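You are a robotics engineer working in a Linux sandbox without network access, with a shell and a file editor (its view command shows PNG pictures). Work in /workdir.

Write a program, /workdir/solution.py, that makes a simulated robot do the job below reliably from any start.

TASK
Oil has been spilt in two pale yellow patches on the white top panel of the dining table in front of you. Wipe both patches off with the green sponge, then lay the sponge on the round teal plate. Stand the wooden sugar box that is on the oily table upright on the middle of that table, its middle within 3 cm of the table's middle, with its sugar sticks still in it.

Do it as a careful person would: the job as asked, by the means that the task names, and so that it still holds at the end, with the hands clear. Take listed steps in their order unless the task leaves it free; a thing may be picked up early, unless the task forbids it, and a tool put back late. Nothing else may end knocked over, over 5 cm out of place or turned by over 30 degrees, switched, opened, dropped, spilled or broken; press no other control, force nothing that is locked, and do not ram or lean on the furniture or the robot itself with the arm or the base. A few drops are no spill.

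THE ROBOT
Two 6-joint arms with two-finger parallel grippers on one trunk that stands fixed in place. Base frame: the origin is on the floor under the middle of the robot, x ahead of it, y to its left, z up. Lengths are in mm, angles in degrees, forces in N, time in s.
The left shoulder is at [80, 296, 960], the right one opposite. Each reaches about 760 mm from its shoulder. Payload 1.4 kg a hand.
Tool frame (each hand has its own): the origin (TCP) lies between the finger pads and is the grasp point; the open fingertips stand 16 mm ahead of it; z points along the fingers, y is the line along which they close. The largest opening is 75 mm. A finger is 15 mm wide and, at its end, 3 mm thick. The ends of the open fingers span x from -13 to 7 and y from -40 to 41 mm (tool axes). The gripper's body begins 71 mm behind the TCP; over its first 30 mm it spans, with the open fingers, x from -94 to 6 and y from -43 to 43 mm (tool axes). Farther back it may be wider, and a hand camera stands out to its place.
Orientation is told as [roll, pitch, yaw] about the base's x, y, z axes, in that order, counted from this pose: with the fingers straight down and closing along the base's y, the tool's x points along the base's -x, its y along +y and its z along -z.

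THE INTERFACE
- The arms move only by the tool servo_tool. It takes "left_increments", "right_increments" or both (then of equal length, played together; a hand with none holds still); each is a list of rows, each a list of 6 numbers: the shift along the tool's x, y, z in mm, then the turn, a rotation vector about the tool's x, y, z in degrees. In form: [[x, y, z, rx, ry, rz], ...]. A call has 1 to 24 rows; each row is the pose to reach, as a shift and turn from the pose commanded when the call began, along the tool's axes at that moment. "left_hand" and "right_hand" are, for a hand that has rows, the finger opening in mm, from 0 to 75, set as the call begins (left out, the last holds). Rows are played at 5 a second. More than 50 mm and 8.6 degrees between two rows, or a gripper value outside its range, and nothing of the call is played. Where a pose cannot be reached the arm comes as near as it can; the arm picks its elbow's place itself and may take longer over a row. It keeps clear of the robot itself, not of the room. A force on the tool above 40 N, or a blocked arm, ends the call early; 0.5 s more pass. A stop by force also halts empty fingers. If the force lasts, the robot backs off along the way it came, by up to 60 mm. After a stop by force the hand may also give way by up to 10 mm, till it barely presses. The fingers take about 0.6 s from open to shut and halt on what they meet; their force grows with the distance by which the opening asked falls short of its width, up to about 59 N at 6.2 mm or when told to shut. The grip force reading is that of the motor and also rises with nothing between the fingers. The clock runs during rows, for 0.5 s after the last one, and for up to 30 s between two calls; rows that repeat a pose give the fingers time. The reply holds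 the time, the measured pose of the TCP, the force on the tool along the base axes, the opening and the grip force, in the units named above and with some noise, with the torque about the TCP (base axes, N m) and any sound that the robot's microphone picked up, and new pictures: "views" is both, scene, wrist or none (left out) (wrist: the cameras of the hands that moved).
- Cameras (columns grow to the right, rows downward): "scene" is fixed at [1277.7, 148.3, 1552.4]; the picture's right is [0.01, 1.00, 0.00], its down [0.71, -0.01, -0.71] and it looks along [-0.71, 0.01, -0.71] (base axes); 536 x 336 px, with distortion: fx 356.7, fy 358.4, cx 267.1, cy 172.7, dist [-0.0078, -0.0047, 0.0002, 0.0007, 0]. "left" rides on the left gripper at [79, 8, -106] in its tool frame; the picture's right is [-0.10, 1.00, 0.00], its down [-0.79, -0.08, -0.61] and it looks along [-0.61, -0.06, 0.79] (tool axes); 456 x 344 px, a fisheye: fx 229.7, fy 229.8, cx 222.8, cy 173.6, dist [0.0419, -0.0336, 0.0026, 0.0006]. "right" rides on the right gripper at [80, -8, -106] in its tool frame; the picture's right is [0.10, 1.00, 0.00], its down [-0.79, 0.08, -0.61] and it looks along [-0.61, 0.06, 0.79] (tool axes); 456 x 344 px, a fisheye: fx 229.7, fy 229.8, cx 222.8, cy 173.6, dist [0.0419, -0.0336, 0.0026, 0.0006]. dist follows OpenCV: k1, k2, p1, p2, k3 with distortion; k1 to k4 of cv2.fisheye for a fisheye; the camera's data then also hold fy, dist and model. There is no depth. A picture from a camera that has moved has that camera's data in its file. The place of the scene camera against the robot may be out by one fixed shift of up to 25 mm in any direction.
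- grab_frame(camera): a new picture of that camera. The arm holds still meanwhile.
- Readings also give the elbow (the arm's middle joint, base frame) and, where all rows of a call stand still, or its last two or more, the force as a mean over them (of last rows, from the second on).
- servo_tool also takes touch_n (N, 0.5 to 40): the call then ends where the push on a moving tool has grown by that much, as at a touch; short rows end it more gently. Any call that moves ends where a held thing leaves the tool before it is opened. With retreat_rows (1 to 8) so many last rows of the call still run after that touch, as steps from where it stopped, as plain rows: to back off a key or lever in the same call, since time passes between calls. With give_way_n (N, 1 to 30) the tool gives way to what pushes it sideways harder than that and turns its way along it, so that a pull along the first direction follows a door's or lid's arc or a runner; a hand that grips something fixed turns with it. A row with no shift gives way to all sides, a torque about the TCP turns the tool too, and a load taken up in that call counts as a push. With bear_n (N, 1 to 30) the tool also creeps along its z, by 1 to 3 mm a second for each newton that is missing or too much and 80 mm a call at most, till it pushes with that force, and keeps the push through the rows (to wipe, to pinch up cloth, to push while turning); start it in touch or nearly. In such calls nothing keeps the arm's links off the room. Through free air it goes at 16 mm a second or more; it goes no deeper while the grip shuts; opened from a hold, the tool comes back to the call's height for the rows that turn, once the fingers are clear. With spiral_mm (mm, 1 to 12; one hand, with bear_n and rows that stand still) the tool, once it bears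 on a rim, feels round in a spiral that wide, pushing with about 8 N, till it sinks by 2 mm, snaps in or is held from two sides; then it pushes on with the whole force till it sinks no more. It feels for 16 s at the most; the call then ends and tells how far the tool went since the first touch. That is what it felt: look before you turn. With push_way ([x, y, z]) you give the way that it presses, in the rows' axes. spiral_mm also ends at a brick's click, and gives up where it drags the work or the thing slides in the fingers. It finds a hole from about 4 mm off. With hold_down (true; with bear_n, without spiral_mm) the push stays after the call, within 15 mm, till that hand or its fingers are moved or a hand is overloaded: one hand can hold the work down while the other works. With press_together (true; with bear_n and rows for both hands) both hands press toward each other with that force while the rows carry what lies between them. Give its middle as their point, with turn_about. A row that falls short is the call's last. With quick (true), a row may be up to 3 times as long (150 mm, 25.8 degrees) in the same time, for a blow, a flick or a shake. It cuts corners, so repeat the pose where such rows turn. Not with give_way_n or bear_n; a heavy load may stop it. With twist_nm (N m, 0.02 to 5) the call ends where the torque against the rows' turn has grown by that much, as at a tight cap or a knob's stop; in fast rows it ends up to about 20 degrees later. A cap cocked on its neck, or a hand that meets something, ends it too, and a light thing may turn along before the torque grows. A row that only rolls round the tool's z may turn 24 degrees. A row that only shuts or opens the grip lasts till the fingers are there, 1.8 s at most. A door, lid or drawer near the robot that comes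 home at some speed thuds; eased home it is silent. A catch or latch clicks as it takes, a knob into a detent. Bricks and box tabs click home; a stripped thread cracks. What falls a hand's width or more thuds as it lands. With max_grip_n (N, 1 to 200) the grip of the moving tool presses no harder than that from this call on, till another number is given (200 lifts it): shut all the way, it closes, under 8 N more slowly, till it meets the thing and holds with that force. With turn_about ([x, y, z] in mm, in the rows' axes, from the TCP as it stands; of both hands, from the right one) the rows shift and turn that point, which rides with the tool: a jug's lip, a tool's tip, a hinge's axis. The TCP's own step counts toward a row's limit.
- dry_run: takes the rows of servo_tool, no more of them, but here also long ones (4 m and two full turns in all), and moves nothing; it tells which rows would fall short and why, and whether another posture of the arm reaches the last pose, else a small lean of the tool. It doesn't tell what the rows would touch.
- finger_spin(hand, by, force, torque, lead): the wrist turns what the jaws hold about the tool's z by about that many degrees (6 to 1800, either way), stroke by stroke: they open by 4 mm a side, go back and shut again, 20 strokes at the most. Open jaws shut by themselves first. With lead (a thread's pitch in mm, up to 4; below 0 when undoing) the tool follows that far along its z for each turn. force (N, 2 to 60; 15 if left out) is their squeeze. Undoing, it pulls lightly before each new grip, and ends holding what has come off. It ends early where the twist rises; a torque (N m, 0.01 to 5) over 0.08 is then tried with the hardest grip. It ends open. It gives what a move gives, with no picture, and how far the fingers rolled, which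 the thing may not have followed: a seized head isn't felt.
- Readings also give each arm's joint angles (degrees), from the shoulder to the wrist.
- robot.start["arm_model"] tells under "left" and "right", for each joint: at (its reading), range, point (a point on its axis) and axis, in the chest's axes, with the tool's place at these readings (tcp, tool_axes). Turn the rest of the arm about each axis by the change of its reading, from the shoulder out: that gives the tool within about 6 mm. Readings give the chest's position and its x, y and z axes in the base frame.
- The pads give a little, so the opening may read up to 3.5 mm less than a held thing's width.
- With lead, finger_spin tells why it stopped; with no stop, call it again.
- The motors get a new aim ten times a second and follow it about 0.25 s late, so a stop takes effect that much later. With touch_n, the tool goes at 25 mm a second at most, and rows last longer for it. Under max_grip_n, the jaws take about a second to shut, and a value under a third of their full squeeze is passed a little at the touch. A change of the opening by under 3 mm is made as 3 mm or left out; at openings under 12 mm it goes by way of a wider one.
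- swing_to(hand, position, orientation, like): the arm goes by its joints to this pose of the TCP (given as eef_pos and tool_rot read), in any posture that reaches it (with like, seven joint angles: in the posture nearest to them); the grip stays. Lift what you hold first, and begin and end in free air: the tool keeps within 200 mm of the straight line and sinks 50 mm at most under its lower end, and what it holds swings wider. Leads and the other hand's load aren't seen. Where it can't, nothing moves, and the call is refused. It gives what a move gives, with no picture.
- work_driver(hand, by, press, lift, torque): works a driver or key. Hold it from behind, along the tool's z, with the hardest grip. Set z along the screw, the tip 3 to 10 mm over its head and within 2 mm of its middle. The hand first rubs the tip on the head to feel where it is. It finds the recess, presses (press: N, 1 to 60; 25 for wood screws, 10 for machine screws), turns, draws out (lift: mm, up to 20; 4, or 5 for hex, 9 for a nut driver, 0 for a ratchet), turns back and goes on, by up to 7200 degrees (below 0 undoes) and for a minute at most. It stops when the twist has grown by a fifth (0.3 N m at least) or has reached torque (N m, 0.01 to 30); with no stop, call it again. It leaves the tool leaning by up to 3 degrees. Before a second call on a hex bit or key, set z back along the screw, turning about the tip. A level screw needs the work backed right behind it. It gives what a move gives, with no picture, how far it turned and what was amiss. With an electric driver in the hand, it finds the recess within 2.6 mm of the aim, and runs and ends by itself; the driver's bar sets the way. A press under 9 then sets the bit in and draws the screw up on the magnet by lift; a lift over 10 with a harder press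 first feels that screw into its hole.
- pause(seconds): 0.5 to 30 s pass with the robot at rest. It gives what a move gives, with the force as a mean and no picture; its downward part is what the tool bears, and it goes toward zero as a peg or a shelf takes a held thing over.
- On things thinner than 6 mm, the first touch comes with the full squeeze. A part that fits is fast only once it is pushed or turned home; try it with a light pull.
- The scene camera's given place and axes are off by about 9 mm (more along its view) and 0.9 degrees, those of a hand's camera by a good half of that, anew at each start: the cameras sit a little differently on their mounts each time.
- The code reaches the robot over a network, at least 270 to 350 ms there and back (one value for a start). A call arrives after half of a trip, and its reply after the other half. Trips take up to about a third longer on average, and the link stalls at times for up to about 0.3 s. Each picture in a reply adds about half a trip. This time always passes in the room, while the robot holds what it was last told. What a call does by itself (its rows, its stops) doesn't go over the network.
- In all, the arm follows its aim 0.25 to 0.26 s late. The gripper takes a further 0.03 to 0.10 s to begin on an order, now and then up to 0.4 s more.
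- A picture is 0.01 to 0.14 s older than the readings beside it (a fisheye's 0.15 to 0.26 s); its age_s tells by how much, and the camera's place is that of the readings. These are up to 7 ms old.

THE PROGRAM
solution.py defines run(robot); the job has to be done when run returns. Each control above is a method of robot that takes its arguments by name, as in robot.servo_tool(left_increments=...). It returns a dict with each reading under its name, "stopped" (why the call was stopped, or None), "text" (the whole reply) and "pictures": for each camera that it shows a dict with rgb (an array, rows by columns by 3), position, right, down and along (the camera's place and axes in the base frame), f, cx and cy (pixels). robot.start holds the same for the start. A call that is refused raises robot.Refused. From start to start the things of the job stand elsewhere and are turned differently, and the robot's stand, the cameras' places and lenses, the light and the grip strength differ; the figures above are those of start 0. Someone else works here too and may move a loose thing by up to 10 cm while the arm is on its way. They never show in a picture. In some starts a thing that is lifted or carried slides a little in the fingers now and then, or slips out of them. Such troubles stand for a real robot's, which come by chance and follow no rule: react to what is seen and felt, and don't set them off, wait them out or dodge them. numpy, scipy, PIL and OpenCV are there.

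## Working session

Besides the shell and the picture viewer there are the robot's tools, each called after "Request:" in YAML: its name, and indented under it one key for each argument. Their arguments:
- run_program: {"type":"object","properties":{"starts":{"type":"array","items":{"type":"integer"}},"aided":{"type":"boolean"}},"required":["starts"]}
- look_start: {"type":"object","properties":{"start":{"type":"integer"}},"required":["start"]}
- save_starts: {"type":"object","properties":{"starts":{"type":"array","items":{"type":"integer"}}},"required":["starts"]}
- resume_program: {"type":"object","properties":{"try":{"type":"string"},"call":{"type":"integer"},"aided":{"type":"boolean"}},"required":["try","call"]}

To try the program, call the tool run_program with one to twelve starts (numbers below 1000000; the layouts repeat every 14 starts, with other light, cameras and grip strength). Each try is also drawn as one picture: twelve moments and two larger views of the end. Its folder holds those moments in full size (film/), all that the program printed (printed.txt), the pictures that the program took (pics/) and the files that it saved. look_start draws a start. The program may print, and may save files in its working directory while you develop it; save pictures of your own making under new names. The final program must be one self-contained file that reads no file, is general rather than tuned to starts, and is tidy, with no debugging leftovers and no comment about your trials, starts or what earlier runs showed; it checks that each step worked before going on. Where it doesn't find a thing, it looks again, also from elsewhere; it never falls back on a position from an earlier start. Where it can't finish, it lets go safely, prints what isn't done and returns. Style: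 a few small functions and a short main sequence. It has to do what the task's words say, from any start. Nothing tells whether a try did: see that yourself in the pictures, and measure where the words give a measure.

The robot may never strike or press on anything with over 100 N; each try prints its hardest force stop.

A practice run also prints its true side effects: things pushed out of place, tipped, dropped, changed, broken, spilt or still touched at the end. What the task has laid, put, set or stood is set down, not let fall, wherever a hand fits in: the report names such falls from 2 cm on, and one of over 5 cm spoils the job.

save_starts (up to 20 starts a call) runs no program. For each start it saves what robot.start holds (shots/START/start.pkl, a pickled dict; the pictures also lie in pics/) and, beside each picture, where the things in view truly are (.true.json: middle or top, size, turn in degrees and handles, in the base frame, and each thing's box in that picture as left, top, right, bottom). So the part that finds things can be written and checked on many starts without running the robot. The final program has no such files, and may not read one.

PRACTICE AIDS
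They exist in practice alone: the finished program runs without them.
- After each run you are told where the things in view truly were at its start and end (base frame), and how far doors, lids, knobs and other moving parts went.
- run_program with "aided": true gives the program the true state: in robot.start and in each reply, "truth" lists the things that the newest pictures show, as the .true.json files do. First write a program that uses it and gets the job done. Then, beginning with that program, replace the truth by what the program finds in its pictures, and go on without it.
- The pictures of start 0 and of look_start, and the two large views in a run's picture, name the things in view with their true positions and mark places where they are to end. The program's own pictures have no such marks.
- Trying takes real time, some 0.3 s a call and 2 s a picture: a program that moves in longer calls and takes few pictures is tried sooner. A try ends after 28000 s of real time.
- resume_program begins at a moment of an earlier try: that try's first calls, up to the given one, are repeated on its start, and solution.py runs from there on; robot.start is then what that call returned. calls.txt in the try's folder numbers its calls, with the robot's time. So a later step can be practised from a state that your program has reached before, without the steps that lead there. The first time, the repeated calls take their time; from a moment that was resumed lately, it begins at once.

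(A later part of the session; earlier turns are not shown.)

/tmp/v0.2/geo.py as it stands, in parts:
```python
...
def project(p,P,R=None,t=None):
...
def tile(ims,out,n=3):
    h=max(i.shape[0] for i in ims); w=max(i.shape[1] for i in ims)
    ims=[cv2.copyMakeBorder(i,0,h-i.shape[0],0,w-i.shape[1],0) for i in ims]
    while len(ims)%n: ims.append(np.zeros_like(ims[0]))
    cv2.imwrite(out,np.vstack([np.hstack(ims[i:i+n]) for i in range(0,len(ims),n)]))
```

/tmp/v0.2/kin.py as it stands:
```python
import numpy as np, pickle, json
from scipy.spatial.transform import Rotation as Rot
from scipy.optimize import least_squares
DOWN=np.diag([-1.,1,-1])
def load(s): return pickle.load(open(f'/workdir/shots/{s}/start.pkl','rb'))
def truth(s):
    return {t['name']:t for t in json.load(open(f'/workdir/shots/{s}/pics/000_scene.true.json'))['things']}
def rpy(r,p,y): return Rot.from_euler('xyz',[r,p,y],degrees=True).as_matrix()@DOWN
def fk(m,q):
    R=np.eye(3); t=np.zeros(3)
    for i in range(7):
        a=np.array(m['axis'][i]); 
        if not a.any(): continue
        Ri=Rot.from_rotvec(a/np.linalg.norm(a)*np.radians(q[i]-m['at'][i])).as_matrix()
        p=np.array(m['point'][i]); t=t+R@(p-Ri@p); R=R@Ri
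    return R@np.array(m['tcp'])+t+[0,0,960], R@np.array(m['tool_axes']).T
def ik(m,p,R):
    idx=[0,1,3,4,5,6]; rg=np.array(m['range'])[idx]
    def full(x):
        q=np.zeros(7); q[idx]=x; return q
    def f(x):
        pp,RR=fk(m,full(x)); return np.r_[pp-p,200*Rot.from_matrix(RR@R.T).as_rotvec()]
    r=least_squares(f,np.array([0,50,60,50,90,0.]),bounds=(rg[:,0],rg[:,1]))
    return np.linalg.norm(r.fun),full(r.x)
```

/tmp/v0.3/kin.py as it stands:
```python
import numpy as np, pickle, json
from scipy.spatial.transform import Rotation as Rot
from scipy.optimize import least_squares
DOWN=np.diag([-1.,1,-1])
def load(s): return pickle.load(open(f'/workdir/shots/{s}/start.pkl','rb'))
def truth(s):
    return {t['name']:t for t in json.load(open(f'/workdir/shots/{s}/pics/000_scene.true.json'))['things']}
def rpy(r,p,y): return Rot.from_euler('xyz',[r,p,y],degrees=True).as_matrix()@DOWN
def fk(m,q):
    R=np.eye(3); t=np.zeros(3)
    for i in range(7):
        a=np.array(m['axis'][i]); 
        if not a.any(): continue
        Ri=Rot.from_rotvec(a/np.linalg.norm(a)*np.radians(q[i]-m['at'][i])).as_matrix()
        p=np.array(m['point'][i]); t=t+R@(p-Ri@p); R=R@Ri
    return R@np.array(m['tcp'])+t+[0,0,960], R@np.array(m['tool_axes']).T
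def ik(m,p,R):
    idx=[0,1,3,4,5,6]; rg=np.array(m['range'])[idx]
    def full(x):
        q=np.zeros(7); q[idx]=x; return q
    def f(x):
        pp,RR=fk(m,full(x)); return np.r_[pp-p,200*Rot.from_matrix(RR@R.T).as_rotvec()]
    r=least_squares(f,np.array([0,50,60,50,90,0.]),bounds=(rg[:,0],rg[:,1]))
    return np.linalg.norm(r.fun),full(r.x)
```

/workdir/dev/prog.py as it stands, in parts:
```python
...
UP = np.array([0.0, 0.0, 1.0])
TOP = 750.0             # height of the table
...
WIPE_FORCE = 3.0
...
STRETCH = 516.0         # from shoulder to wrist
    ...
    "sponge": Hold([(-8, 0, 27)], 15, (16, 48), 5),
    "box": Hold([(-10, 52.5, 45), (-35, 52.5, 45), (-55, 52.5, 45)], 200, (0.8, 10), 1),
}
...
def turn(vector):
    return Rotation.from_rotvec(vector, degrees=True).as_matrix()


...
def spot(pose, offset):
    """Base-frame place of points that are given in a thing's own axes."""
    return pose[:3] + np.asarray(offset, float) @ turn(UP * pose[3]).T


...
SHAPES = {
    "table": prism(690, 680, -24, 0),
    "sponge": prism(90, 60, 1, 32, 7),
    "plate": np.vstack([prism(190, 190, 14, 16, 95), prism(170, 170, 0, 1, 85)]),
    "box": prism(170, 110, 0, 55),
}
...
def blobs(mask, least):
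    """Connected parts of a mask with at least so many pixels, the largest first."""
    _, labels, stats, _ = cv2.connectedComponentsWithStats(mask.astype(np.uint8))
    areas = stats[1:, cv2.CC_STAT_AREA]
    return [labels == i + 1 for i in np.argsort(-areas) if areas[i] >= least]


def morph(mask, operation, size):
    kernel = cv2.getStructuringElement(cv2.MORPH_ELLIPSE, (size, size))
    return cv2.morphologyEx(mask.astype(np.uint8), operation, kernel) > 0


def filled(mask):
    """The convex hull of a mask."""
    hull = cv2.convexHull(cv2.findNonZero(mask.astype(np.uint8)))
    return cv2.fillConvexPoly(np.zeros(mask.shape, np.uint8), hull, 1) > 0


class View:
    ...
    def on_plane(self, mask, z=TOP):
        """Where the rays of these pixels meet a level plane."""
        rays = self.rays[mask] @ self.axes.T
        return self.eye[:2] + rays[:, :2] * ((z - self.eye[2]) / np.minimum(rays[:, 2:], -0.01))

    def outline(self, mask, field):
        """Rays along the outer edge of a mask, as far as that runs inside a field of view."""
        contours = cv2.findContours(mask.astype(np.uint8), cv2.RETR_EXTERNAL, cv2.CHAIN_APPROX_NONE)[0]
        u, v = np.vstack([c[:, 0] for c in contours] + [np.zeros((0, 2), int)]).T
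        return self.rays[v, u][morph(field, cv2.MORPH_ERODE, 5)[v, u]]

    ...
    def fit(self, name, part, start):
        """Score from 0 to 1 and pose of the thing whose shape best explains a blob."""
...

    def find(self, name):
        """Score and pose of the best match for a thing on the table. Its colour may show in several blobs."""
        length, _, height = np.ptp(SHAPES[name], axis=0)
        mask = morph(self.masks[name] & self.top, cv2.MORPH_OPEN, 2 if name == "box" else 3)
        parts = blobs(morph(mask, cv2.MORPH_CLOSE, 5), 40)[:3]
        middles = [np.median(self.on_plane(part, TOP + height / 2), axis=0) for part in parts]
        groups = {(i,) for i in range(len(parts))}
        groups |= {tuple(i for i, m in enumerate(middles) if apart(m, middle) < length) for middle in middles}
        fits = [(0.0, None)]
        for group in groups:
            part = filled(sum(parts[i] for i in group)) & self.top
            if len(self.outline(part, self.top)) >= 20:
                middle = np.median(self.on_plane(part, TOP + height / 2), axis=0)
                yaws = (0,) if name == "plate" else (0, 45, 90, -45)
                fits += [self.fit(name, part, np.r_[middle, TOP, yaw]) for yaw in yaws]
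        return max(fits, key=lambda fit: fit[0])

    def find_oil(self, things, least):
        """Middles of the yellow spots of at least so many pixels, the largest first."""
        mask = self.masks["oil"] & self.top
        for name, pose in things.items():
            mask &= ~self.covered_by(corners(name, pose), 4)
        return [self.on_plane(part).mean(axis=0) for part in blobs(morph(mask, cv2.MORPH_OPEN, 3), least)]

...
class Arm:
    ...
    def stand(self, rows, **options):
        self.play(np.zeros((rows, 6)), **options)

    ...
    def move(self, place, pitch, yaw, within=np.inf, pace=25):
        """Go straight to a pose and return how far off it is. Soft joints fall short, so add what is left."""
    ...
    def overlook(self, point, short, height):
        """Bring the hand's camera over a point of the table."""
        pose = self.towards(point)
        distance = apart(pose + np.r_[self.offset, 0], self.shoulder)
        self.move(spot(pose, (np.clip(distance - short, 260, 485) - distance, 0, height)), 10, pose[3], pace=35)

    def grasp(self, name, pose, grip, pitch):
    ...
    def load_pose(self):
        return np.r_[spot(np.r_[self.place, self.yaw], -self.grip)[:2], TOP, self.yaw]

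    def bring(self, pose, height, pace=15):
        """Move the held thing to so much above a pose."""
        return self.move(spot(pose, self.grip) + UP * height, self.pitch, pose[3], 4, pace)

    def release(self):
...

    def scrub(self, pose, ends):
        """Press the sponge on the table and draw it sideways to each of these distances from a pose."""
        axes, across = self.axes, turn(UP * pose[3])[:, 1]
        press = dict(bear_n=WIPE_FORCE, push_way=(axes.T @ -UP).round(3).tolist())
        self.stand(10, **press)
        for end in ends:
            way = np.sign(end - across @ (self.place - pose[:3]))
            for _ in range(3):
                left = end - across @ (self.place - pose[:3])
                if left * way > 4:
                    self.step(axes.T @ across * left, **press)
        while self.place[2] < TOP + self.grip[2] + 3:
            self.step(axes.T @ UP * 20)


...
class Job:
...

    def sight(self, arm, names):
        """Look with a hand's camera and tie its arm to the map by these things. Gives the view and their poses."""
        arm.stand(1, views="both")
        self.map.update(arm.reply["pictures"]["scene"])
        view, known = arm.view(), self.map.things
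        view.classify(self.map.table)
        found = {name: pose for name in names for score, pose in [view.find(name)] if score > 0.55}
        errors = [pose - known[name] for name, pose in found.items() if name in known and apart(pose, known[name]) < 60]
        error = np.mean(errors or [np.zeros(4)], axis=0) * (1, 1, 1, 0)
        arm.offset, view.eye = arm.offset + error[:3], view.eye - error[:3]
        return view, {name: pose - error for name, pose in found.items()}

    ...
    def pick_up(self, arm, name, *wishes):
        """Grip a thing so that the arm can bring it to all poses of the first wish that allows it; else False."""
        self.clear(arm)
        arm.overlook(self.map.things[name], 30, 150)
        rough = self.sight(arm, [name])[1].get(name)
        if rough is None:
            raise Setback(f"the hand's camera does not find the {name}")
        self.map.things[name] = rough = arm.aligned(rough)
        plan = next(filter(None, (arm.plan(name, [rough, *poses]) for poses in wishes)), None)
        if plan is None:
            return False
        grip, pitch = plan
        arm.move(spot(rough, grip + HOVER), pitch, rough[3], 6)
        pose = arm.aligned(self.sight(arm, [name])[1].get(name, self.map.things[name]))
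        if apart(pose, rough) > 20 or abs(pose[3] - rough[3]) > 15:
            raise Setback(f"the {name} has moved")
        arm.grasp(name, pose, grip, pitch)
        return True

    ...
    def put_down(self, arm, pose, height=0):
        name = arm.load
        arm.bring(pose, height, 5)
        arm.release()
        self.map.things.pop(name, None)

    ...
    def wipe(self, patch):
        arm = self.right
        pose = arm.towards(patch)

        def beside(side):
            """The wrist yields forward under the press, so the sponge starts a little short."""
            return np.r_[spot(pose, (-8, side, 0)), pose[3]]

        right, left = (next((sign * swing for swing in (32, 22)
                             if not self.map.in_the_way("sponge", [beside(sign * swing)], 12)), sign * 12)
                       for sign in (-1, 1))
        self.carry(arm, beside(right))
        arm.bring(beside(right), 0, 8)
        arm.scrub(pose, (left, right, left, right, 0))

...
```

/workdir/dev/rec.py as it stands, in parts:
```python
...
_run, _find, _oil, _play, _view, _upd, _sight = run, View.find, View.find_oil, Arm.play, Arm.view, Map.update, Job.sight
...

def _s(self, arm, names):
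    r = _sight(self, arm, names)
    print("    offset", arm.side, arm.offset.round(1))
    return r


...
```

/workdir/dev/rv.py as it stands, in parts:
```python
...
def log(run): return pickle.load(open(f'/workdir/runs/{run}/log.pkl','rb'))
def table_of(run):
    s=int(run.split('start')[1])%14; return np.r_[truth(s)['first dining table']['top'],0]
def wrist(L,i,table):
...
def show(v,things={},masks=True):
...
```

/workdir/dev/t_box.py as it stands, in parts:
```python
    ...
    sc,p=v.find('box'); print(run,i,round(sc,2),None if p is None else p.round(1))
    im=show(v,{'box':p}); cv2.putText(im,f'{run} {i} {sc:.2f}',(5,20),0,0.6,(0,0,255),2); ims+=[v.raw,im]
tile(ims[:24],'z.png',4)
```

View /workdir/runs/007_start3/film.png

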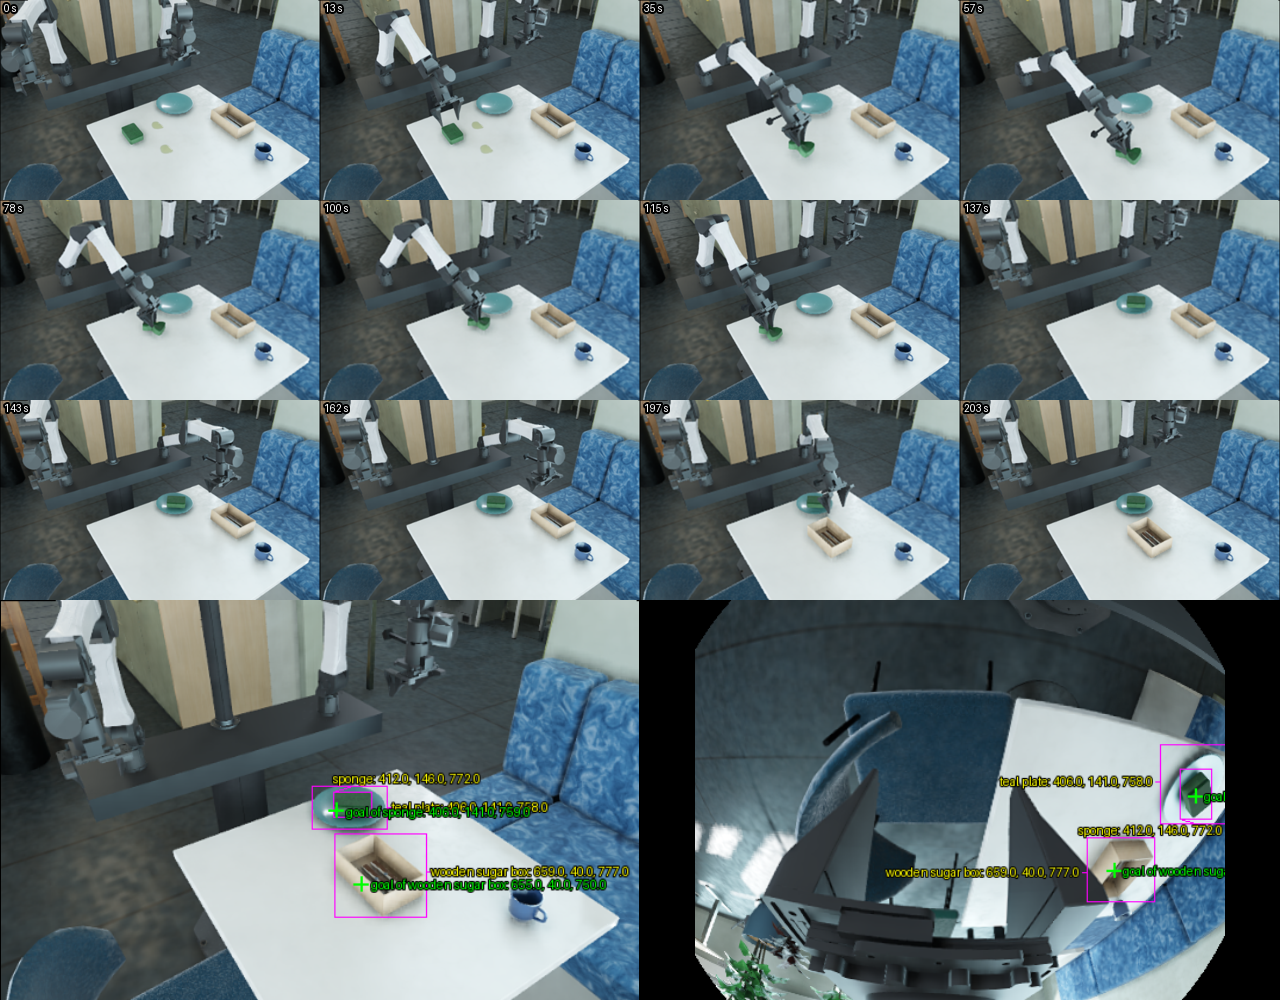

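```bash
cd /workdir; grep -v '^$' runs/007_start3/printed.txt | cut -c1-200 | head -n 100; cd dev; cat > t_show.py <<'EOF'
from rv import *
import sys
ims=[]
for a in sys.argv[2:]:
    run,ii=a.split(':'); L=log(run)
    for i in map(int,ii.split(',')):
        v=wrist(L,i,table_of(run)); sc,p=v.find(sys.argv[1]); print(run,i,round(sc,2),None if p is None else p.round(1))
        im=show(v,{sys.argv[1]:p}); cv2.putText(im,f'{run} {i} {sc:.2f}',(5,20),0,0.6,(0,0,255),2); ims+=[v.raw,im]
tile(ims,'z.png',4)
EOF
python t_show.py box 007_start3:80,82,92 007_start1:81 006_start3:93,96
```

```text
    [0] scene  sponge [ 516 -138    1] 0.96 plate [425 153  -1] 0.92 box [698 283  -1] 0.96 table [671.3  51.7  -0.2]
    mount left [-4.1  5.6  7.5]
    oil scene [array([663., -58.]), array([511., -10.])]
## oil_gone
## oil_gone -> False
## wipe_oil
    [1] scene  sponge [ 516 -138    1] 0.95 plate [425 154  -1] 0.88 box [698 284   0] 0.95 table [671.3  51.7  -0.2]
  2 t3.7 l n6 [289.9 400.5 980.8] [0.3, 0.5, 0.3] F[-3.1, -1.5, -2.7] gap 75.0 0.1N   
  3 t6.7 r n11 [ 480.8 -148.9  906.3] [0.3, -10.6, 20.1] F[-9.1, -3.3, -2.5] gap 75.0 0.0N   
  4 t7.8 r n1 [ 480.8 -148.7  906.4] [0.3, -10.6, 20.2] F[-6.0, -3.5, 0.6] gap 75.0 0.1N  {'views': 'both'} 
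    [4] scene  sponge [ 516 -138    1] 0.96 plate [425 154  -1] 0.92 box [698 284   0] 0.95 table [671.3  51.7  -0.2]
    mount right [2.  4.3 2.3]
    [4] wrist sponge [ 497.  -148.3  752.2   -0. ] score 0.97
    offset right [-18.8 -10.7   2.2]
  5 t10.8 r n6 [ 503.4 -137.5  807.4] [-0.8, -36.6, 0.2] F[2.6, 0.5, -0.4] gap 75.0 0.0N   
  6 t11.9 r n1 [ 497.8 -138.3  819.2] [-0.1, -38.2, 0.0] F[6.3, 2.6, -2.1] gap 75.0 0.0N   
  7 t13.0 r n1 [ 497.4 -137.9  818.7] [-0.2, -38.1, 0.1] F[3.2, 0.8, -1.2] gap 75.0 0.1N  {'views': 'both'} 
    [7] scene  sponge [ 516 -138    1] 0.96 plate [426 153   0] 0.92 box [698 286  -1] 0.96 table [671.3  51.7  -0.2]
    [7] wrist sponge [ 518.8 -140.   747.2    0. ] score 0.88
    offset right [-15.7 -13.   -0.6]
  8 t15.0 r n1 [ 495.8 -136.5  822. ] [0.0, -38.4, -0.1] F[0.7, -0.1, -0.4] gap 75.0 0.0N   
  9 t16.2 r n1 [ 497.7 -137.8  822.9] [0.1, -38.5, 0.1] F[-6.8, -3.0, 1.8] gap 75.0 0.1N   
  10 t17.2 r n1 [ 497.8 -137.8  820.5] [0.3, -38.2, 0.1] F[-7.0, -1.9, 2.2] gap 75.0 0.0N   
  11 t18.9 r n4 [ 503.5 -138.   789.6] [-0.1, -37.5, 0.0] F[-4.3, -1.1, 1.5] gap 75.0 0.0N   
  12 t20.4 r n3 [ 508.4 -137.3  777.9] [0.2, -38.1, -0.2] F[-3.0, -0.7, 2.2] gap 75.0 0.0N   
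  13 t26.9 r n8 [ 513.6 -135.5  781.1] [0.6, -39.2, -0.2] F[-2.2, -0.9, 2.9] gap 27.0 10.1N 0 {'max_grip_n': 15} 
    [14] scene  sponge [ 523 -136    6] 0.91 plate [426 152   1] 0.91 box [698 285   0] 0.95 table [671.3  51.7  -0.2]
## wipe
  15 t30.0 r n3 [ 508.5 -137.6  786.7] [-0.5, -36.6, 0.2] F[0.0, 0.0, -2.1] gap 25.4 9.2N   
  16 t31.8 r n2 [ 511.9 -136.1  797.3] [-0.1, -37.6, 0.0] F[0.1, 1.2, -2.3] gap 24.2 9.7N   
  17 t34.9 r n11 [670.  -91.3 815.4] [-0.6, -39.2, 21.7] F[6.0, 2.6, -0.2] gap 24.2 9.4N   
  18 t36.2 r n2 [665.2 -92.  798.8] [-0.2, -37.9, 21.9] F[-14.4, -4.5, 1.3] gap 24.2 10.1N   
  19 t37.4 r n2 [666.  -90.7 788.9] [0.0, -38.0, 21.9] F[-1.1, -0.7, 1.9] gap 24.2 9.8N   
  20 t40.3 r n10 [671.9 -89.2 783.9] [-0.2, -39.5, 21.9] F[1.7, 1.0, 4.1] gap 24.2 10.6N  {'bear_n': 3.0} 
  21 t42.5 r n7 [659.8 -39.4 782.6] [-1.5, -41.3, 21.6] F[-4.5, -4.7, 3.8] gap 24.2 10.2N  {'bear_n': 3.0} 
  22 t43.8 r n2 [657.2 -26.3 781.6] [-1.6, -41.9, 21.5] F[-4.8, -4.2, 4.7] gap 24.2 10.2N  {'bear_n': 3.0} 
  23 t46.0 r n7 [670.8 -52.1 780.9] [3.1, -42.6, 21.5] F[3.0, 3.8, 4.0] gap 24.2 10.9N  {'bear_n': 3.0} 
  24 t47.7 r n4 [685.9 -82.4 779.9] [3.0, -43.5, 21.7] F[-1.9, 3.1, 3.1] gap 24.2 10.3N  {'bear_n': 3.0} 
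  25 t50.0 r n7 [680.3 -61.8 777.5] [-2.5, -44.0, 21.5] F[-4.5, -5.1, 6.2] gap 24.5 11.5N  {'bear_n': 3.0} 
  26 t51.9 r n5 [667.7 -21.6 779.2] [-2.5, -44.8, 21.3] F[-5.4, -6.2, 6.0] gap 24.2 11.0N  {'bear_n': 3.0} 
  27 t54.1 r n7 [677.  -40.7 777.4] [3.1, -45.1, 21.6] F[1.1, 3.2, 5.9] gap 24.5 10.9N  {'bear_n': 3.0} 
  28 t56.0 r n5 [692.3 -75.4 777.3] [3.7, -45.6, 21.9] F[-9.2, 0.1, 6.3] gap 24.2 10.8N  {'bear_n': 3.0} 
  29 t57.1 r n1 [694.  -79.9 777.3] [3.6, -45.6, 21.9] F[-11.8, 0.6, 7.6] gap 24.2 10.6N  {'bear_n': 3.0} 
  30 t58.7 r n4 [692.1 -70.3 776.1] [1.5, -45.9, 21.8] F[5.8, 1.6, 5.2] gap 24.5 11.7N  {'bear_n': 3.0} 
  31 t60.2 r n3 [689.5 -62.8 775.3] [-0.9, -46.0, 21.7] F[2.5, -1.2, 6.5] gap 24.5 12.6N  {'bear_n': 3.0} 
  32 t61.5 r n2 [688.3 -59.  775.3] [-2.5, -46.0, 21.6] F[2.5, -3.0, 6.5] gap 24.5 12.1N  {'bear_n': 3.0} 
  33 t62.9 r n2 [684.3 -59.  778.9] [-2.6, -45.1, 21.7] F[-2.2, -3.1, 3.8] gap 24.5 10.6N   
  34 t64.2 r n2 [672.6 -55.8 783.1] [-2.2, -42.5, 21.9] F[6.4, 1.6, 0.4] gap 24.2 10.2N   
  35 t65.4 r n2 [660.2 -56.1 786.9] [-1.1, -39.5, 21.8] F[9.8, 2.3, -2.5] gap 24.2 10.2N   
  36 t66.7 r n2 [647.8 -57.2 790.5] [-0.5, -36.1, 21.8] F[-0.8, -1.2, -2.4] gap 24.2 10.2N   
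    [37] scene  sponge [653 -57  20] 0.72 plate [454  94  -4] 0.28 box [698 284   0] 0.96 table [671.3  51.7  -0.2]
## wipe
  38 t68.9 r n2 [649.2 -54.9 805.7] [0.5, -38.7, 21.5] F[7.9, 3.2, -0.6] gap 24.2 10.1N   
  39 t70.0 r n1 [647.1 -55.6 801.7] [0.5, -38.3, 21.4] F[-3.4, -2.8, -1.3] gap 24.2 9.6N   
  40 t72.6 r n9 [519.6 -41.8 797.1] [0.0, -37.4, 32.8] F[4.8, 2.3, -1.6] gap 24.2 10.0N   
  41 t74.0 r n2 [521.3 -39.7 795.3] [-0.2, -39.1, 33.8] F[4.2, 1.9, 0.7] gap 24.2 9.6N   
  42 t75.2 r n2 [519.9 -41.9 786.8] [-0.1, -38.2, 33.5] F[-4.0, -1.4, 1.7] gap 24.2 9.7N   
  43 t78.1 r n10 [524.1 -40.1 781.7] [-0.2, -39.2, 33.6] F[-5.3, -2.3, 3.4] gap 24.2 10.7N  {'bear_n': 3.0} 
  44 t80.4 r n7 [504.1   9.8 782. ] [-2.2, -41.7, 33.7] F[0.0, -2.9, 4.8] gap 24.2 10.7N  {'bear_n': 3.0} 
  45 t81.6 r n2 [500.9  18.  780.8] [-2.7, -42.3, 33.6] F[-2.8, -5.6, 5.4] gap 24.2 10.5N  {'bear_n': 3.0} 
  46 t83.9 r n7 [519.7  -6.  779. ] [2.6, -42.7, 33.4] F[-6.3, 0.7, 6.8] gap 24.2 10.5N  {'bear_n': 3.0} 
  47 t85.5 r n4 [537.6 -29.5 778.3] [2.7, -43.3, 33.6] F[-5.0, 0.4, 6.5] gap 24.2 10.7N  {'bear_n': 3.0} 
  48 t87.8 r n7 [524.4  -3.5 778.8] [-3.4, -43.8, 33.9] F[1.9, -2.8, 5.8] gap 24.2 10.7N  {'bear_n': 3.0} 
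  49 t89.4 r n4 [507.4  24.3 778.9] [-3.4, -44.4, 33.5] F[0.4, -4.0, 5.6] gap 24.2 10.6N  {'bear_n': 3.0} 
  50 t91.7 r n7 [522.2   4.7 777.4] [3.2, -44.4, 33.4] F[-5.2, 1.0, 6.7] gap 24.2 11.0N  {'bear_n': 3.0} 
  51 t93.3 r n4 [544.2 -26.9 777.4] [3.0, -45.0, 33.7] F[-6.6, -0.1, 5.5] gap 24.2 10.4N  {'bear_n': 3.0} 
  52 t95.0 r n4 [538.9 -16.7 776.4] [-0.1, -45.0, 33.8] F[2.0, -0.1, 7.0] gap 24.5 11.9N  {'bear_n': 3.0} 
  53 t96.4 r n3 [535.1 -10.2 776.4] [-2.7, -45.1, 33.9] F[1.4, -3.1, 6.6] gap 24.5 12.1N  {'bear_n': 3.0} 
  54 t97.7 r n2 [531.7  -5.  776.8] [-4.4, -45.1, 33.9] F[1.0, -3.6, 7.6] gap 24.5 11.6N  {'bear_n': 3.0} 
  55 t99.0 r n2 [523.2  -2.5 780.2] [-4.0, -43.6, 34.2] F[4.0, 1.1, 0.4] gap 24.2 10.4N   
  56 t100.2 r n2 [506.2  -2.5 785.3] [-1.8, -40.0, 33.9] F[3.5, 2.4, -1.7] gap 24.2 10.8N   
  57 t101.5 r n2 [493.2  -7.8 790.6] [-1.0, -36.8, 33.8] F[1.2, -0.1, -4.2] gap 24.2 9.9N   
  58 t102.8 r n2 [495.   -4.3 803.2] [0.6, -38.4, 33.2] F[4.3, 3.9, -3.9] gap 24.2 9.6N   
  59 t103.9 r n1 [491.2  -4.9 799.3] [0.4, -38.0, 33.5] F[7.1, 4.3, -2.4] gap 24.2 10.3N   
  60 t106.8 r n10 [ 508.  -148.3  800.2] [0.3, -37.7, 17.3] F[3.1, 1.7, -1.1] gap 24.2 9.5N   
## oil_gone
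  61 t109.8 l n12 [461.7  70.4 969. ] [-0.4, -10.3, -29.7] F[-10.6, 7.4, -4.0] gap 75.0 0.1N   ['left hand out of reach, approached as far as the arm can: row 11 (row 11: joint 4 at its end (1 is at t
  62 t110.9 l n1 [462.2  69.9 969. ] [-0.5, -10.4, -29.7] F[-5.7, 4.1, -1.8] gap 75.0 0.0N  {'views': 'both'} 
    [62] scene  sponge [ 501 -139   18] 0.79 plate [425 154   0] 0.91 box [697 285   0] 0.95 table [671.3  51.7  -0.2]
    [62] wrist box [688.8 262.6 749.   -0.1] score 0.96
    offset left [ -8.7 -22.   -1. ]
  63 t114.5 l n10 [303.7 417.5 981.5] [0.4, 0.2, 0.2] F[0.9, 0.2, -0.3] gap 75.0 0.1N   
    oil scene []
    oil wrist []
## oil_gone -> True
## sponge_laid
## sponge_laid -> False
## lay_sponge
    [64] scene  sponge [ 501 -139   17] 0.80 plate [425 153  -1] 0.92 box [698 285   0] 0.96 table [671.3  51.7  -0.2]
  65 t116.8 r n2 [ 509.  -149.6  814.2] [-0.1, -38.7, 17.7] F[2.0, 1.0, -2.8] gap 24.2 9.8N   
  66 t121.8 r n21 [424.8 147.7 823.6] [-0.4, -38.6, 52.9] F[-6.3, -8.0, 1.2] gap 24.2 9.5N   
  67 t122.9 r n1 [425.5 150.9 814.2] [-0.1, -38.0, 52.9] F[-3.3, -5.6, 0.2] gap 24.2 9.3N   
    [68] scene  sponge [396 184  43] 0.93 plate [427 151   1] 0.77 box [698 284   0] 0.96 table [671.3  51.7  -0.2]
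## put_down
  69 t125.5 r n5 [425.  153.1 796.3] [0.0, -37.9, 53.1] F[0.1, -1.1, 1.4] gap 24.2 9.1N   
  70 t126.8 r n1 [426.1 154.1 794.4] [0.1, -38.8, 52.8] F[2.8, 4.1, 1.6] gap 24.2 10.0N   
  71 t127.8 r n1 [425.9 153.9 793.4] [0.1, -38.7, 52.9] F[1.3, 0.9, 1.5] gap 24.2 10.3N   
  72 t130.1 r n6 [424.  151.9 790.4] [0.0, -38.3, 52.8] F[-0.8, -2.3, 2.0] gap 74.7 0.1N 75  
  73 t132.2 r n6 [418.8 144.  822.1] [0.0, -35.9, 53.0] F[0.3, 0.2, -2.1] gap 74.7 0.2N   
  74 t133.8 r n4 [420.5 145.5 903.5] [0.0, -37.8, 53.0] F[0.4, -0.5, -3.1] gap 74.7 0.2N   
007_start3 80 0.92 [680.  265.1 752.5  -0.8]
007_start3 82 0.41 [654.5 284.1 749.9  92. ]
007_start3 92 0.68 [679.8 265.7 749.5  -5.1]
007_start1 81 0.85 [617.3 162.4 747.7  -0.9]
006_start3 93 0.73 [691.5 261.3 746.2  -8.8]
006_start3 96 0.75 [688.5 264.7 744.   -8.2]
```

View /workdir/dev/z.png

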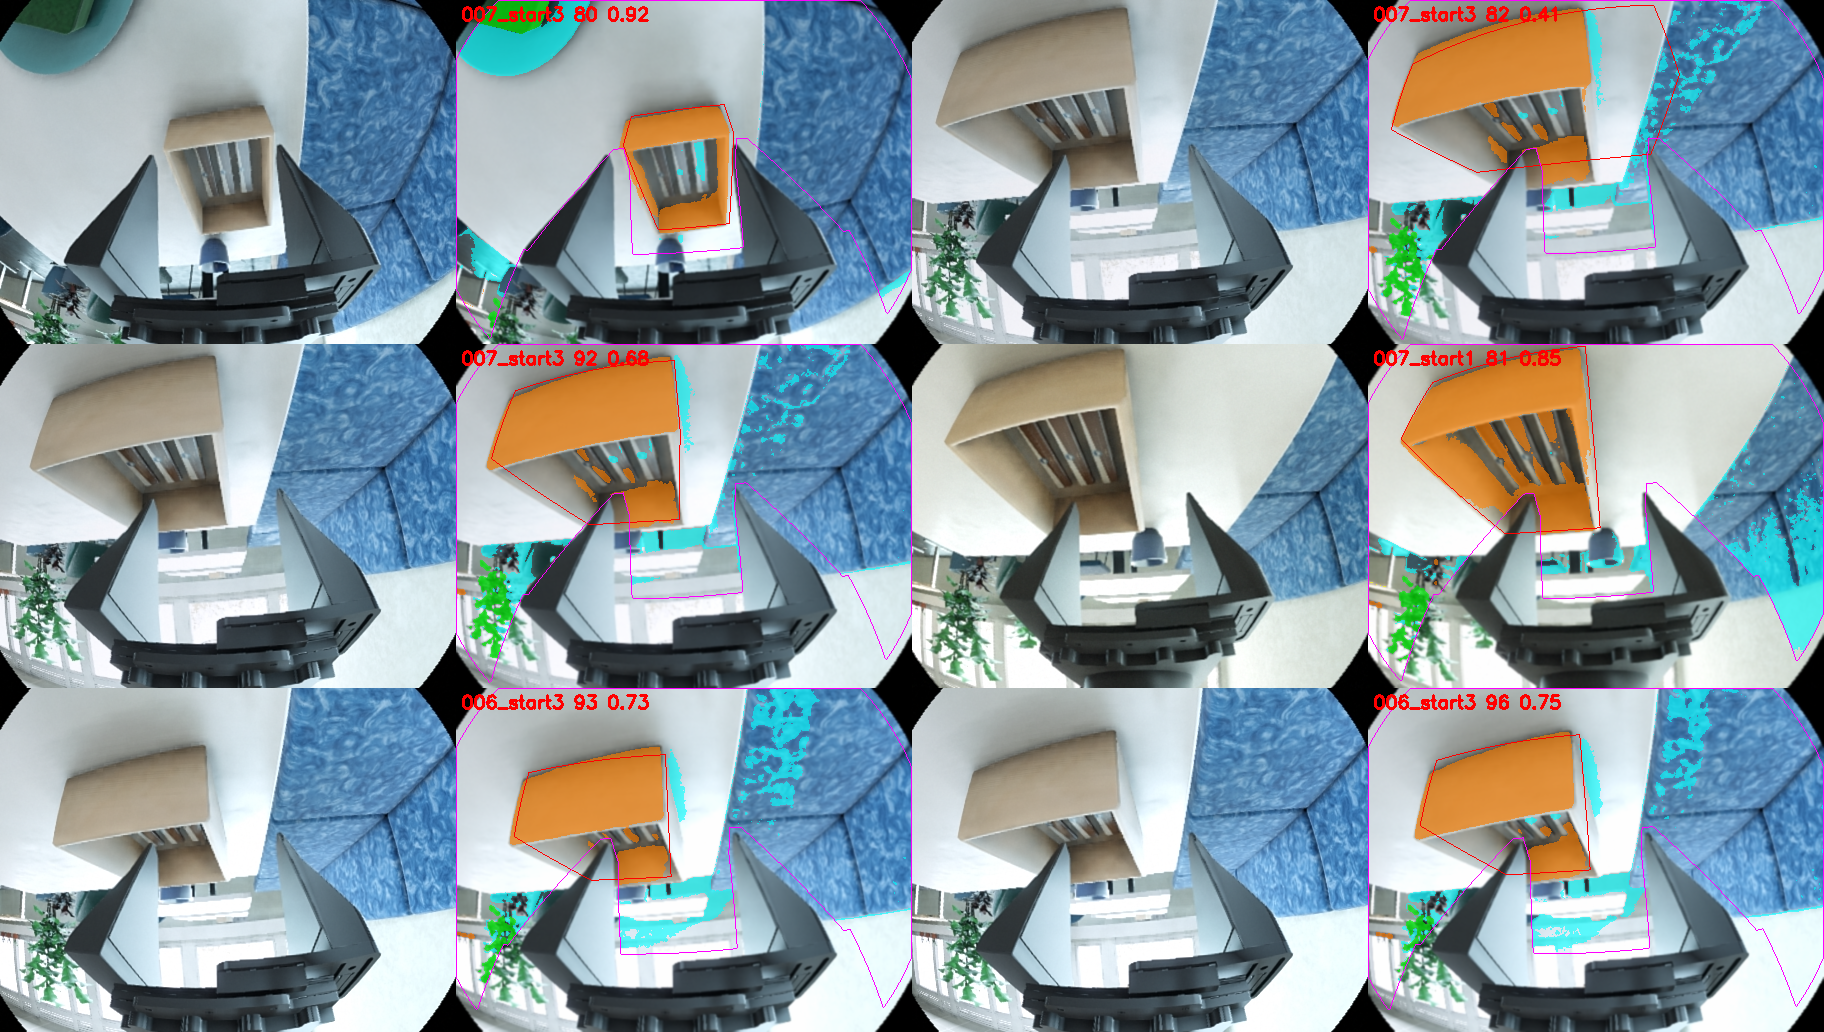

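```bash
cd /workdir; sed -n 95,110p runs/007_start3/calls.txt | cut -c1-150; cat > solution.py <<'EOF'
def run(robot):
    for c in ("left", "scene"):
        r = robot.grab_frame(camera=c)
        print([t for t in r.get("truth", []) if "box" in str(t)] if isinstance(r.get("truth"), list) else r.get("truth"))
    print(r["text"][:1500])
EOF
```

```text
95 171.8 s servo_tool
96 173.3 s servo_tool
97 176.1 s servo_tool
98 177.4 s servo_tool
99 178.6 s servo_tool
100 179.9 s servo_tool
101 181.1 s servo_tool
102 185.1 s servo_tool
103 186.5 s servo_tool
104 187.5 s servo_tool
105 189.4 s servo_tool
106 191.1 s servo_tool
107 193.5 s servo_tool
108 195.4 s servo_tool
109 197.0 s servo_tool
110 200.3 s servo_tool
```

Request:
resume_program:
  try: "007_start3"
  call: 104
  aided: true

```text
start 3: the program ran to its end; ended at 189 s after 2 calls; force stops 0; side effects: sachet box is still touched; picture: runs/008_start3/film.png
truly, at the start (base frame, mm): sponge middle [500.0, -150.0, 766.0]; teal plate middle [406.0, 141.0, 758.0], turned -93.0 degrees; wooden sugar box middle [679.0, 273.0, 777.0], turned 0.0 degrees; first dining table top [655.0, 40.0, 750.0], turned 0.0 degrees; sugar stick middle [679.0, 248.0, 759.0], turned 0.0 degrees; sugar stick middle [679.0, 273.0, 759.0], turned 0.0 degrees; sugar stick middle [679.0, 298.0, 759.0], turned 0.0 degrees
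truly, at the end (base frame, mm): sponge middle [412.0, 146.0, 772.0]; teal plate middle [406.0, 141.0, 758.0], turned -94.0 degrees; wooden sugar box middle [657.0, 43.0, 779.0], turned 1.0 degrees; first dining table top [655.0, 40.0, 750.0], turned 0.0 degrees; sugar stick middle [656.0, 69.0, 760.0], turned 1.0 degrees; sugar stick middle [657.0, 43.0, 760.0], turned 1.0 degrees; sugar stick middle [657.0, 18.0, 760.0], turned 1.0 degrees; espresso cup middle [900.0, 220.0, 778.0], turned 0.0 degrees
[{'name': 'wooden sugar box', 'centre': [657.0, 43.0, 779.0], 'size': [170.0, 110.0, 55.0], 'yaw': 1.0, 'tilt': 1, 'foot_top_z': [750.0, 808.0]}]
[{'name': 'wooden sugar box', 'centre': [657.0, 43.0, 779.0], 'size': [170.0, 110.0, 55.0], 'yaw': 1.0, 'tilt': 1, 'foot_top_z': [750.0, 808.0]}]
taken
```

```bash
cd /workdir; ls runs runs/008_start3/pics; cat solution.py; cd dev; python - <<'EOF'
from geo import *
import glob
fs=sorted(glob.glob('/workdir/runs/008_start3/pics/*.png')); print(fs)
ims=[cv2.resize(cv2.imread(f),None,fx=1.7,fy=1.7,interpolation=cv2.INTER_CUBIC) for f in fs[-2:]]
tile(ims,'z.png',2)
EOF
```

```text
runs:
002_start1
002_start15
005_start1
006_start0
006_start1
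006_start3
007_start1
007_start3
008_start3

runs/008_start3/pics:
133_left.json
133_left.png
134_scene.json
134_scene.png
def run(robot):
    for c in ("left", "scene"):
        r = robot.grab_frame(camera=c)
        print([t for t in r.get("truth", []) if "box" in str(t)] if isinstance(r.get("truth"), list) else r.get("truth"))
    print(r["text"][:1500])
['/workdir/runs/008_start3/pics/133_left.png', '/workdir/runs/008_start3/pics/134_scene.png']
```

View /workdir/dev/z.png

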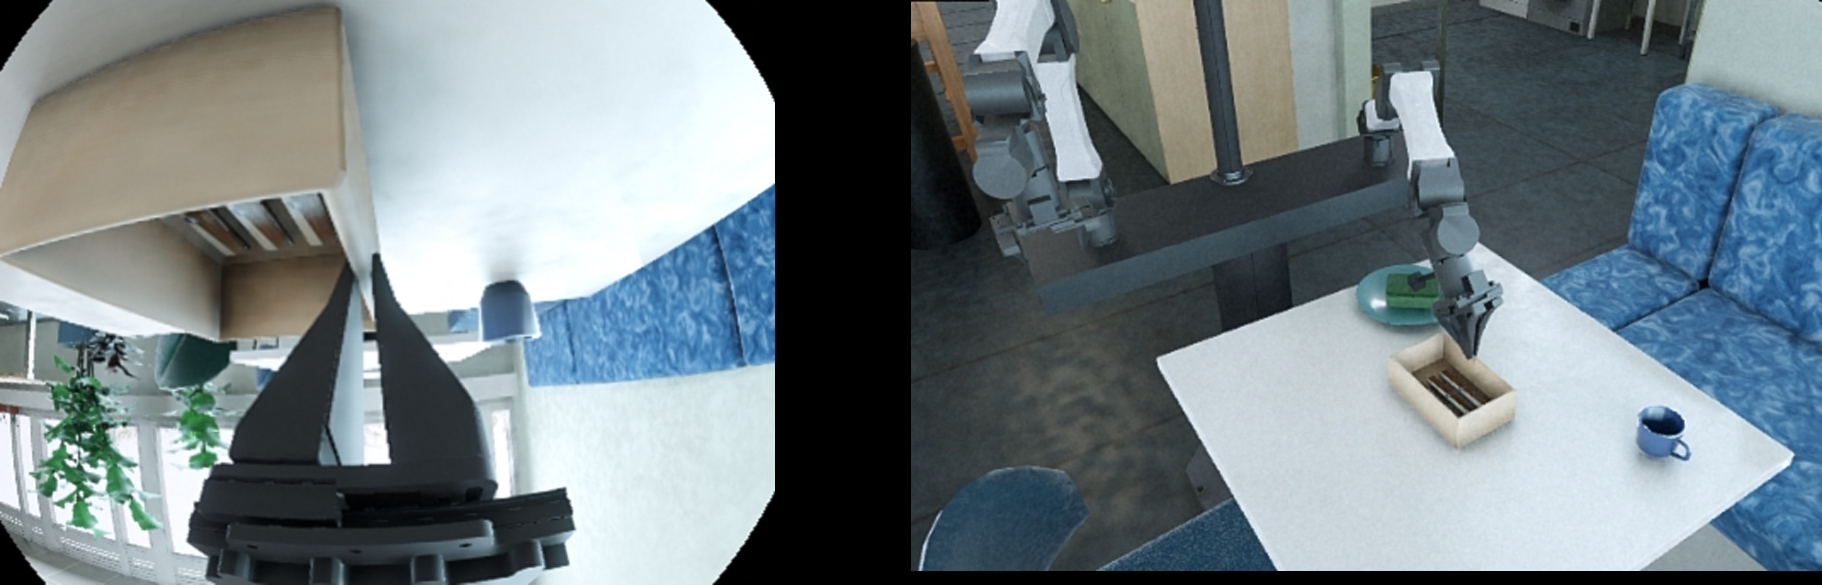

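```bash
cd /workdir/dev; python - <<'EOF'
from rv import *
ims=[]
for run,i in (('007_start1',61),('007_start3',62)):
    L=log(run); tb=table_of(run); v=wrist(L,i,tb)
    P=np.array([tb[:3]+(-160,-62,0),tb[:3]+(-8,-110,0)])
    im=v.raw.copy()
    for u in project(L[i][2]['pictures']['left'],P,v.axes,v.eye): cv2.circle(im,tuple(u.round().astype(int)),16,(0,0,255),1)
    m=v.hidden; im[m&~prog.morph(m,cv2.MORPH_ERODE,3)]=(255,0,255)
    p=L[i][2]['pictures']['scene']; im2=p['rgb'][:,:,::-1].copy()
    for u in project(p,P): cv2.circle(im2,tuple(u.round().astype(int)),14,(0,0,255),1)
    ims+=[cv2.resize(x,None,fx=1.5,fy=1.5,interpolation=cv2.INTER_CUBIC) for x in (im,im2)]
tile(ims,'z.png',2)
EOF
```

```text
(no output)
```

View /workdir/dev/z.png

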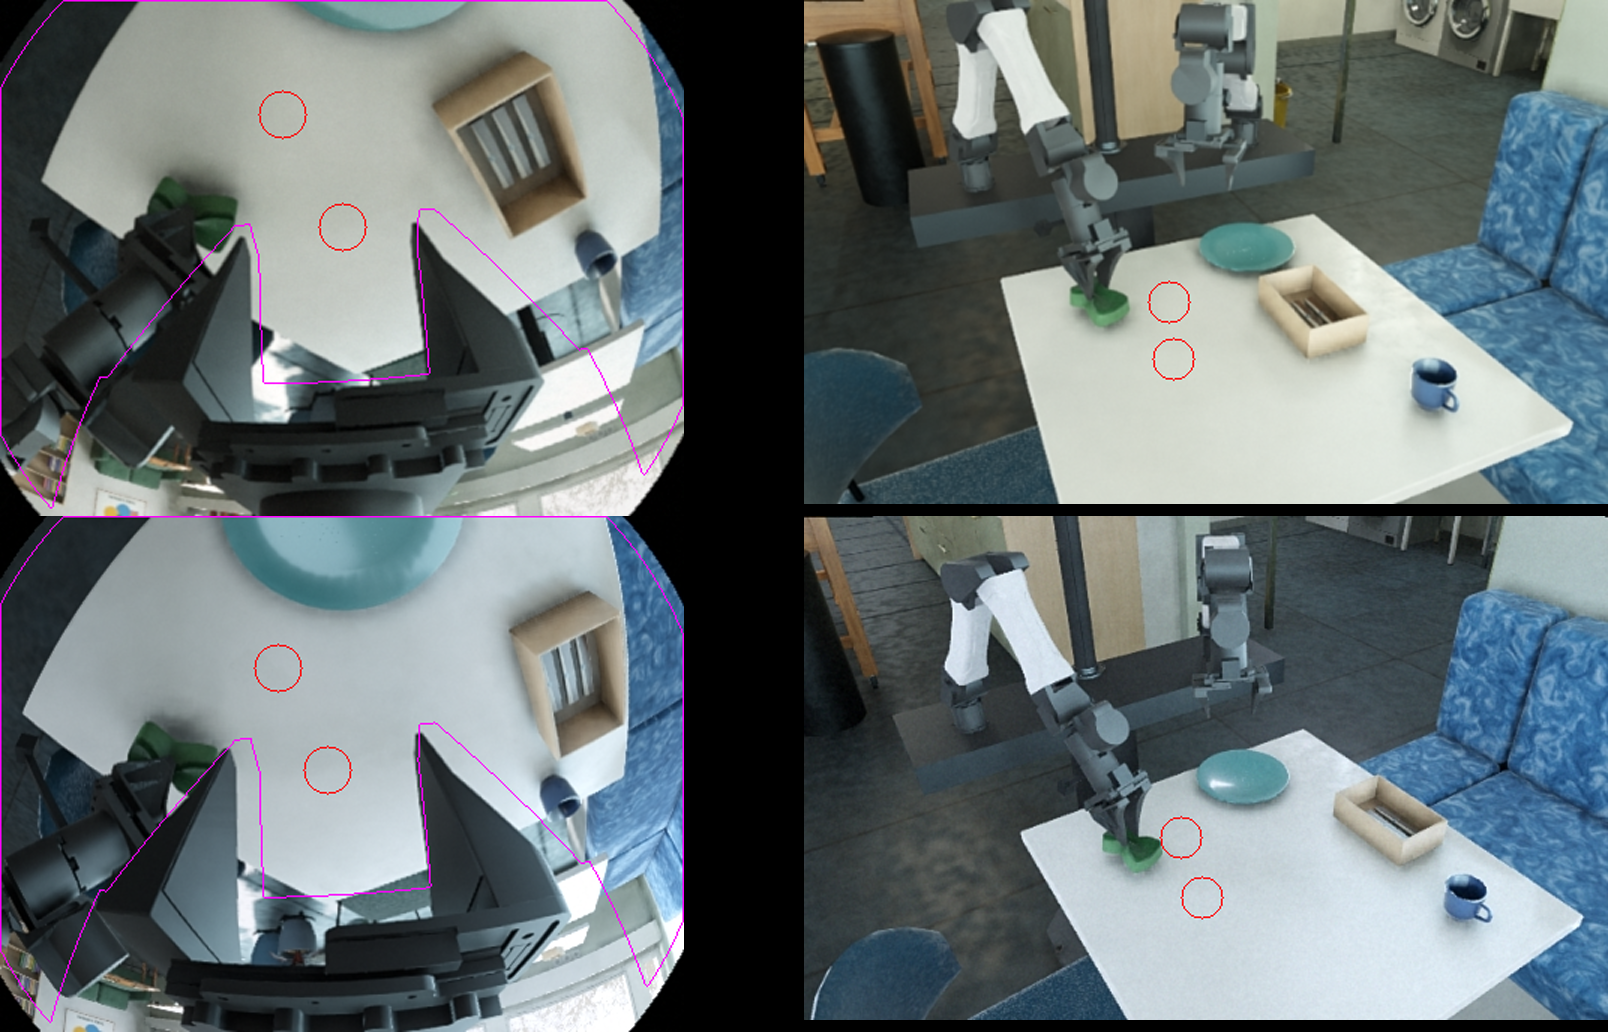

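```bash
cd /workdir/dev; python - <<'EOF'
s=open('prog.py').read()
a=s.index('    def find(self, name):'); b=s.index('    def find_oil(')
s=s[:a]+'''    def find(self, name):
        """Score and pose of the best match for a thing on the table. Its colour may show in several blobs."""
        mask = morph(self.masks[name] & self.top, cv2.MORPH_OPEN, 2 if name == "box" else 3)
        parts = blobs(morph(mask, cv2.MORPH_CLOSE, 5), 40)[:3]
        fits = [(0.0, 0.0, None)]
        for part in parts + [sum(parts[:n]) for n in range(2, len(parts) + 1)]:
            whole = filled(part) & self.top
            if len(self.outline(whole, self.top)) >= 20:
                middle = np.median(self.on_plane(whole, TOP + SHAPES[name][:, 2].max() / 2), axis=0)
                for yaw in (0,) if name == "plate" else (0, 45, 90, -45):
                    score, pose = self.fit(name, whole, np.r_[middle, TOP, yaw])
                    fits.append((score * np.sqrt(part.sum()), score, pose))
        return max(fits, key=lambda fit: fit[0])[1:]

'''+s[b:]
s=s.replace('''[(-10, 52.5, 45), (-35, 52.5, 45), (-55, 52.5, 45)]''','''[(-10, 52.5, 37), (-30, 52.5, 37), (-50, 52.5, 39)]''')
s=s.replace('''        self.move(spot(pose, (np.clip(distance - short, 260, 485) - distance, 0, height)), 10, pose[3], pace=35)
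''','''        farthest = np.sqrt((STRETCH - 12) ** 2 - (height + 34) ** 2)
        self.move(spot(pose, (np.clip(distance - short, 260, farthest) - distance, 0, height)), 10, pose[3], pace=35)
''')
s=s.replace('''    def bring(self, pose, height, pace=15):
        """Move the held thing to so much above a pose."""
        return self.move(spot(pose, self.grip) + UP * height, self.pitch, pose[3], 4, pace)
''','''    def bring(self, pose, height, pace=15, within=4):
        """Move the held thing to so much above a pose."""
        return self.move(spot(pose, self.grip) + UP * height, self.pitch, pose[3], within, pace)

    def touch_down(self, pose, height, force):
        """Lower the held thing till it bears on what is under it. Gives the options that keep up this press."""
        self.bring(pose, height + 2, 6, np.inf)
        press = dict(bear_n=force, push_way=(self.axes.T @ -UP).round(3).tolist())
        self.stand(10, **press)
        return press
''')
s=s.replace('''    def scrub(self, pose, ends):
        """Press the sponge on the table and draw it sideways to each of these distances from a pose."""
        axes, across = self.axes, turn(UP * pose[3])[:, 1]
        press = dict(bear_n=WIPE_FORCE, push_way=(axes.T @ -UP).round(3).tolist())
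        self.stand(10, **press)
''','''    def scrub(self, pose, ends):
        """Press the sponge on the table and draw it sideways to each of these distances from a pose."""
        axes, across = self.axes, turn(UP * pose[3])[:, 1]
        press = self.touch_down(self.load_pose(), 0, WIPE_FORCE)
''')
s=s.replace('''        arm.bring(beside(right), 0, 8)
''','')
s=s.replace('''        name = arm.load
        arm.bring(pose, height, 5)
''','''        name = arm.load
        arm.touch_down(pose, height, 1.5)
''')
s=s.replace('''    def sight(self, arm, names):''','''    def sight(self, arm, names, least=0.55):''')
s=s.replace('''if score > 0.55}''','''if score > least}''')
s=s.replace('''self.sight(arm, [name])[1].get(name, self.map.things[name]))''','''self.sight(arm, [name], 0.8)[1].get(name, self.map.things[name]))''')
open('prog.py','w').write(s)
r=open('rec.py').read()
r=r.replace('''def _s(self, arm, names):
    r = _sight(self, arm, names)''','''def _s(self, arm, *a):
    r = _sight(self, arm, *a)''')
open('rec.py','w').write(r)
EOF
python t_show.py box 007_start3:80,82,92 007_start1:81 006_start3:93,96 006_start0:131; cd ..; cat dev/prog.py dev/rec.py > solution.py; python -c "import solution"
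```

```text
007_start3 80 0.92 [680.  265.1 752.5  -0.8]
007_start3 82 0.41 [654.5 284.1 749.9  92. ]
007_start3 92 0.68 [679.8 265.7 749.5  -5.1]
007_start1 81 0.85 [617.3 162.4 747.7  -0.9]
006_start3 93 0.73 [691.5 261.3 746.2  -8.8]
006_start3 96 0.75 [688.5 264.7 744.   -8.2]
006_start0 131 0.92 [618.1 223.6 745.4  -1.6]
```

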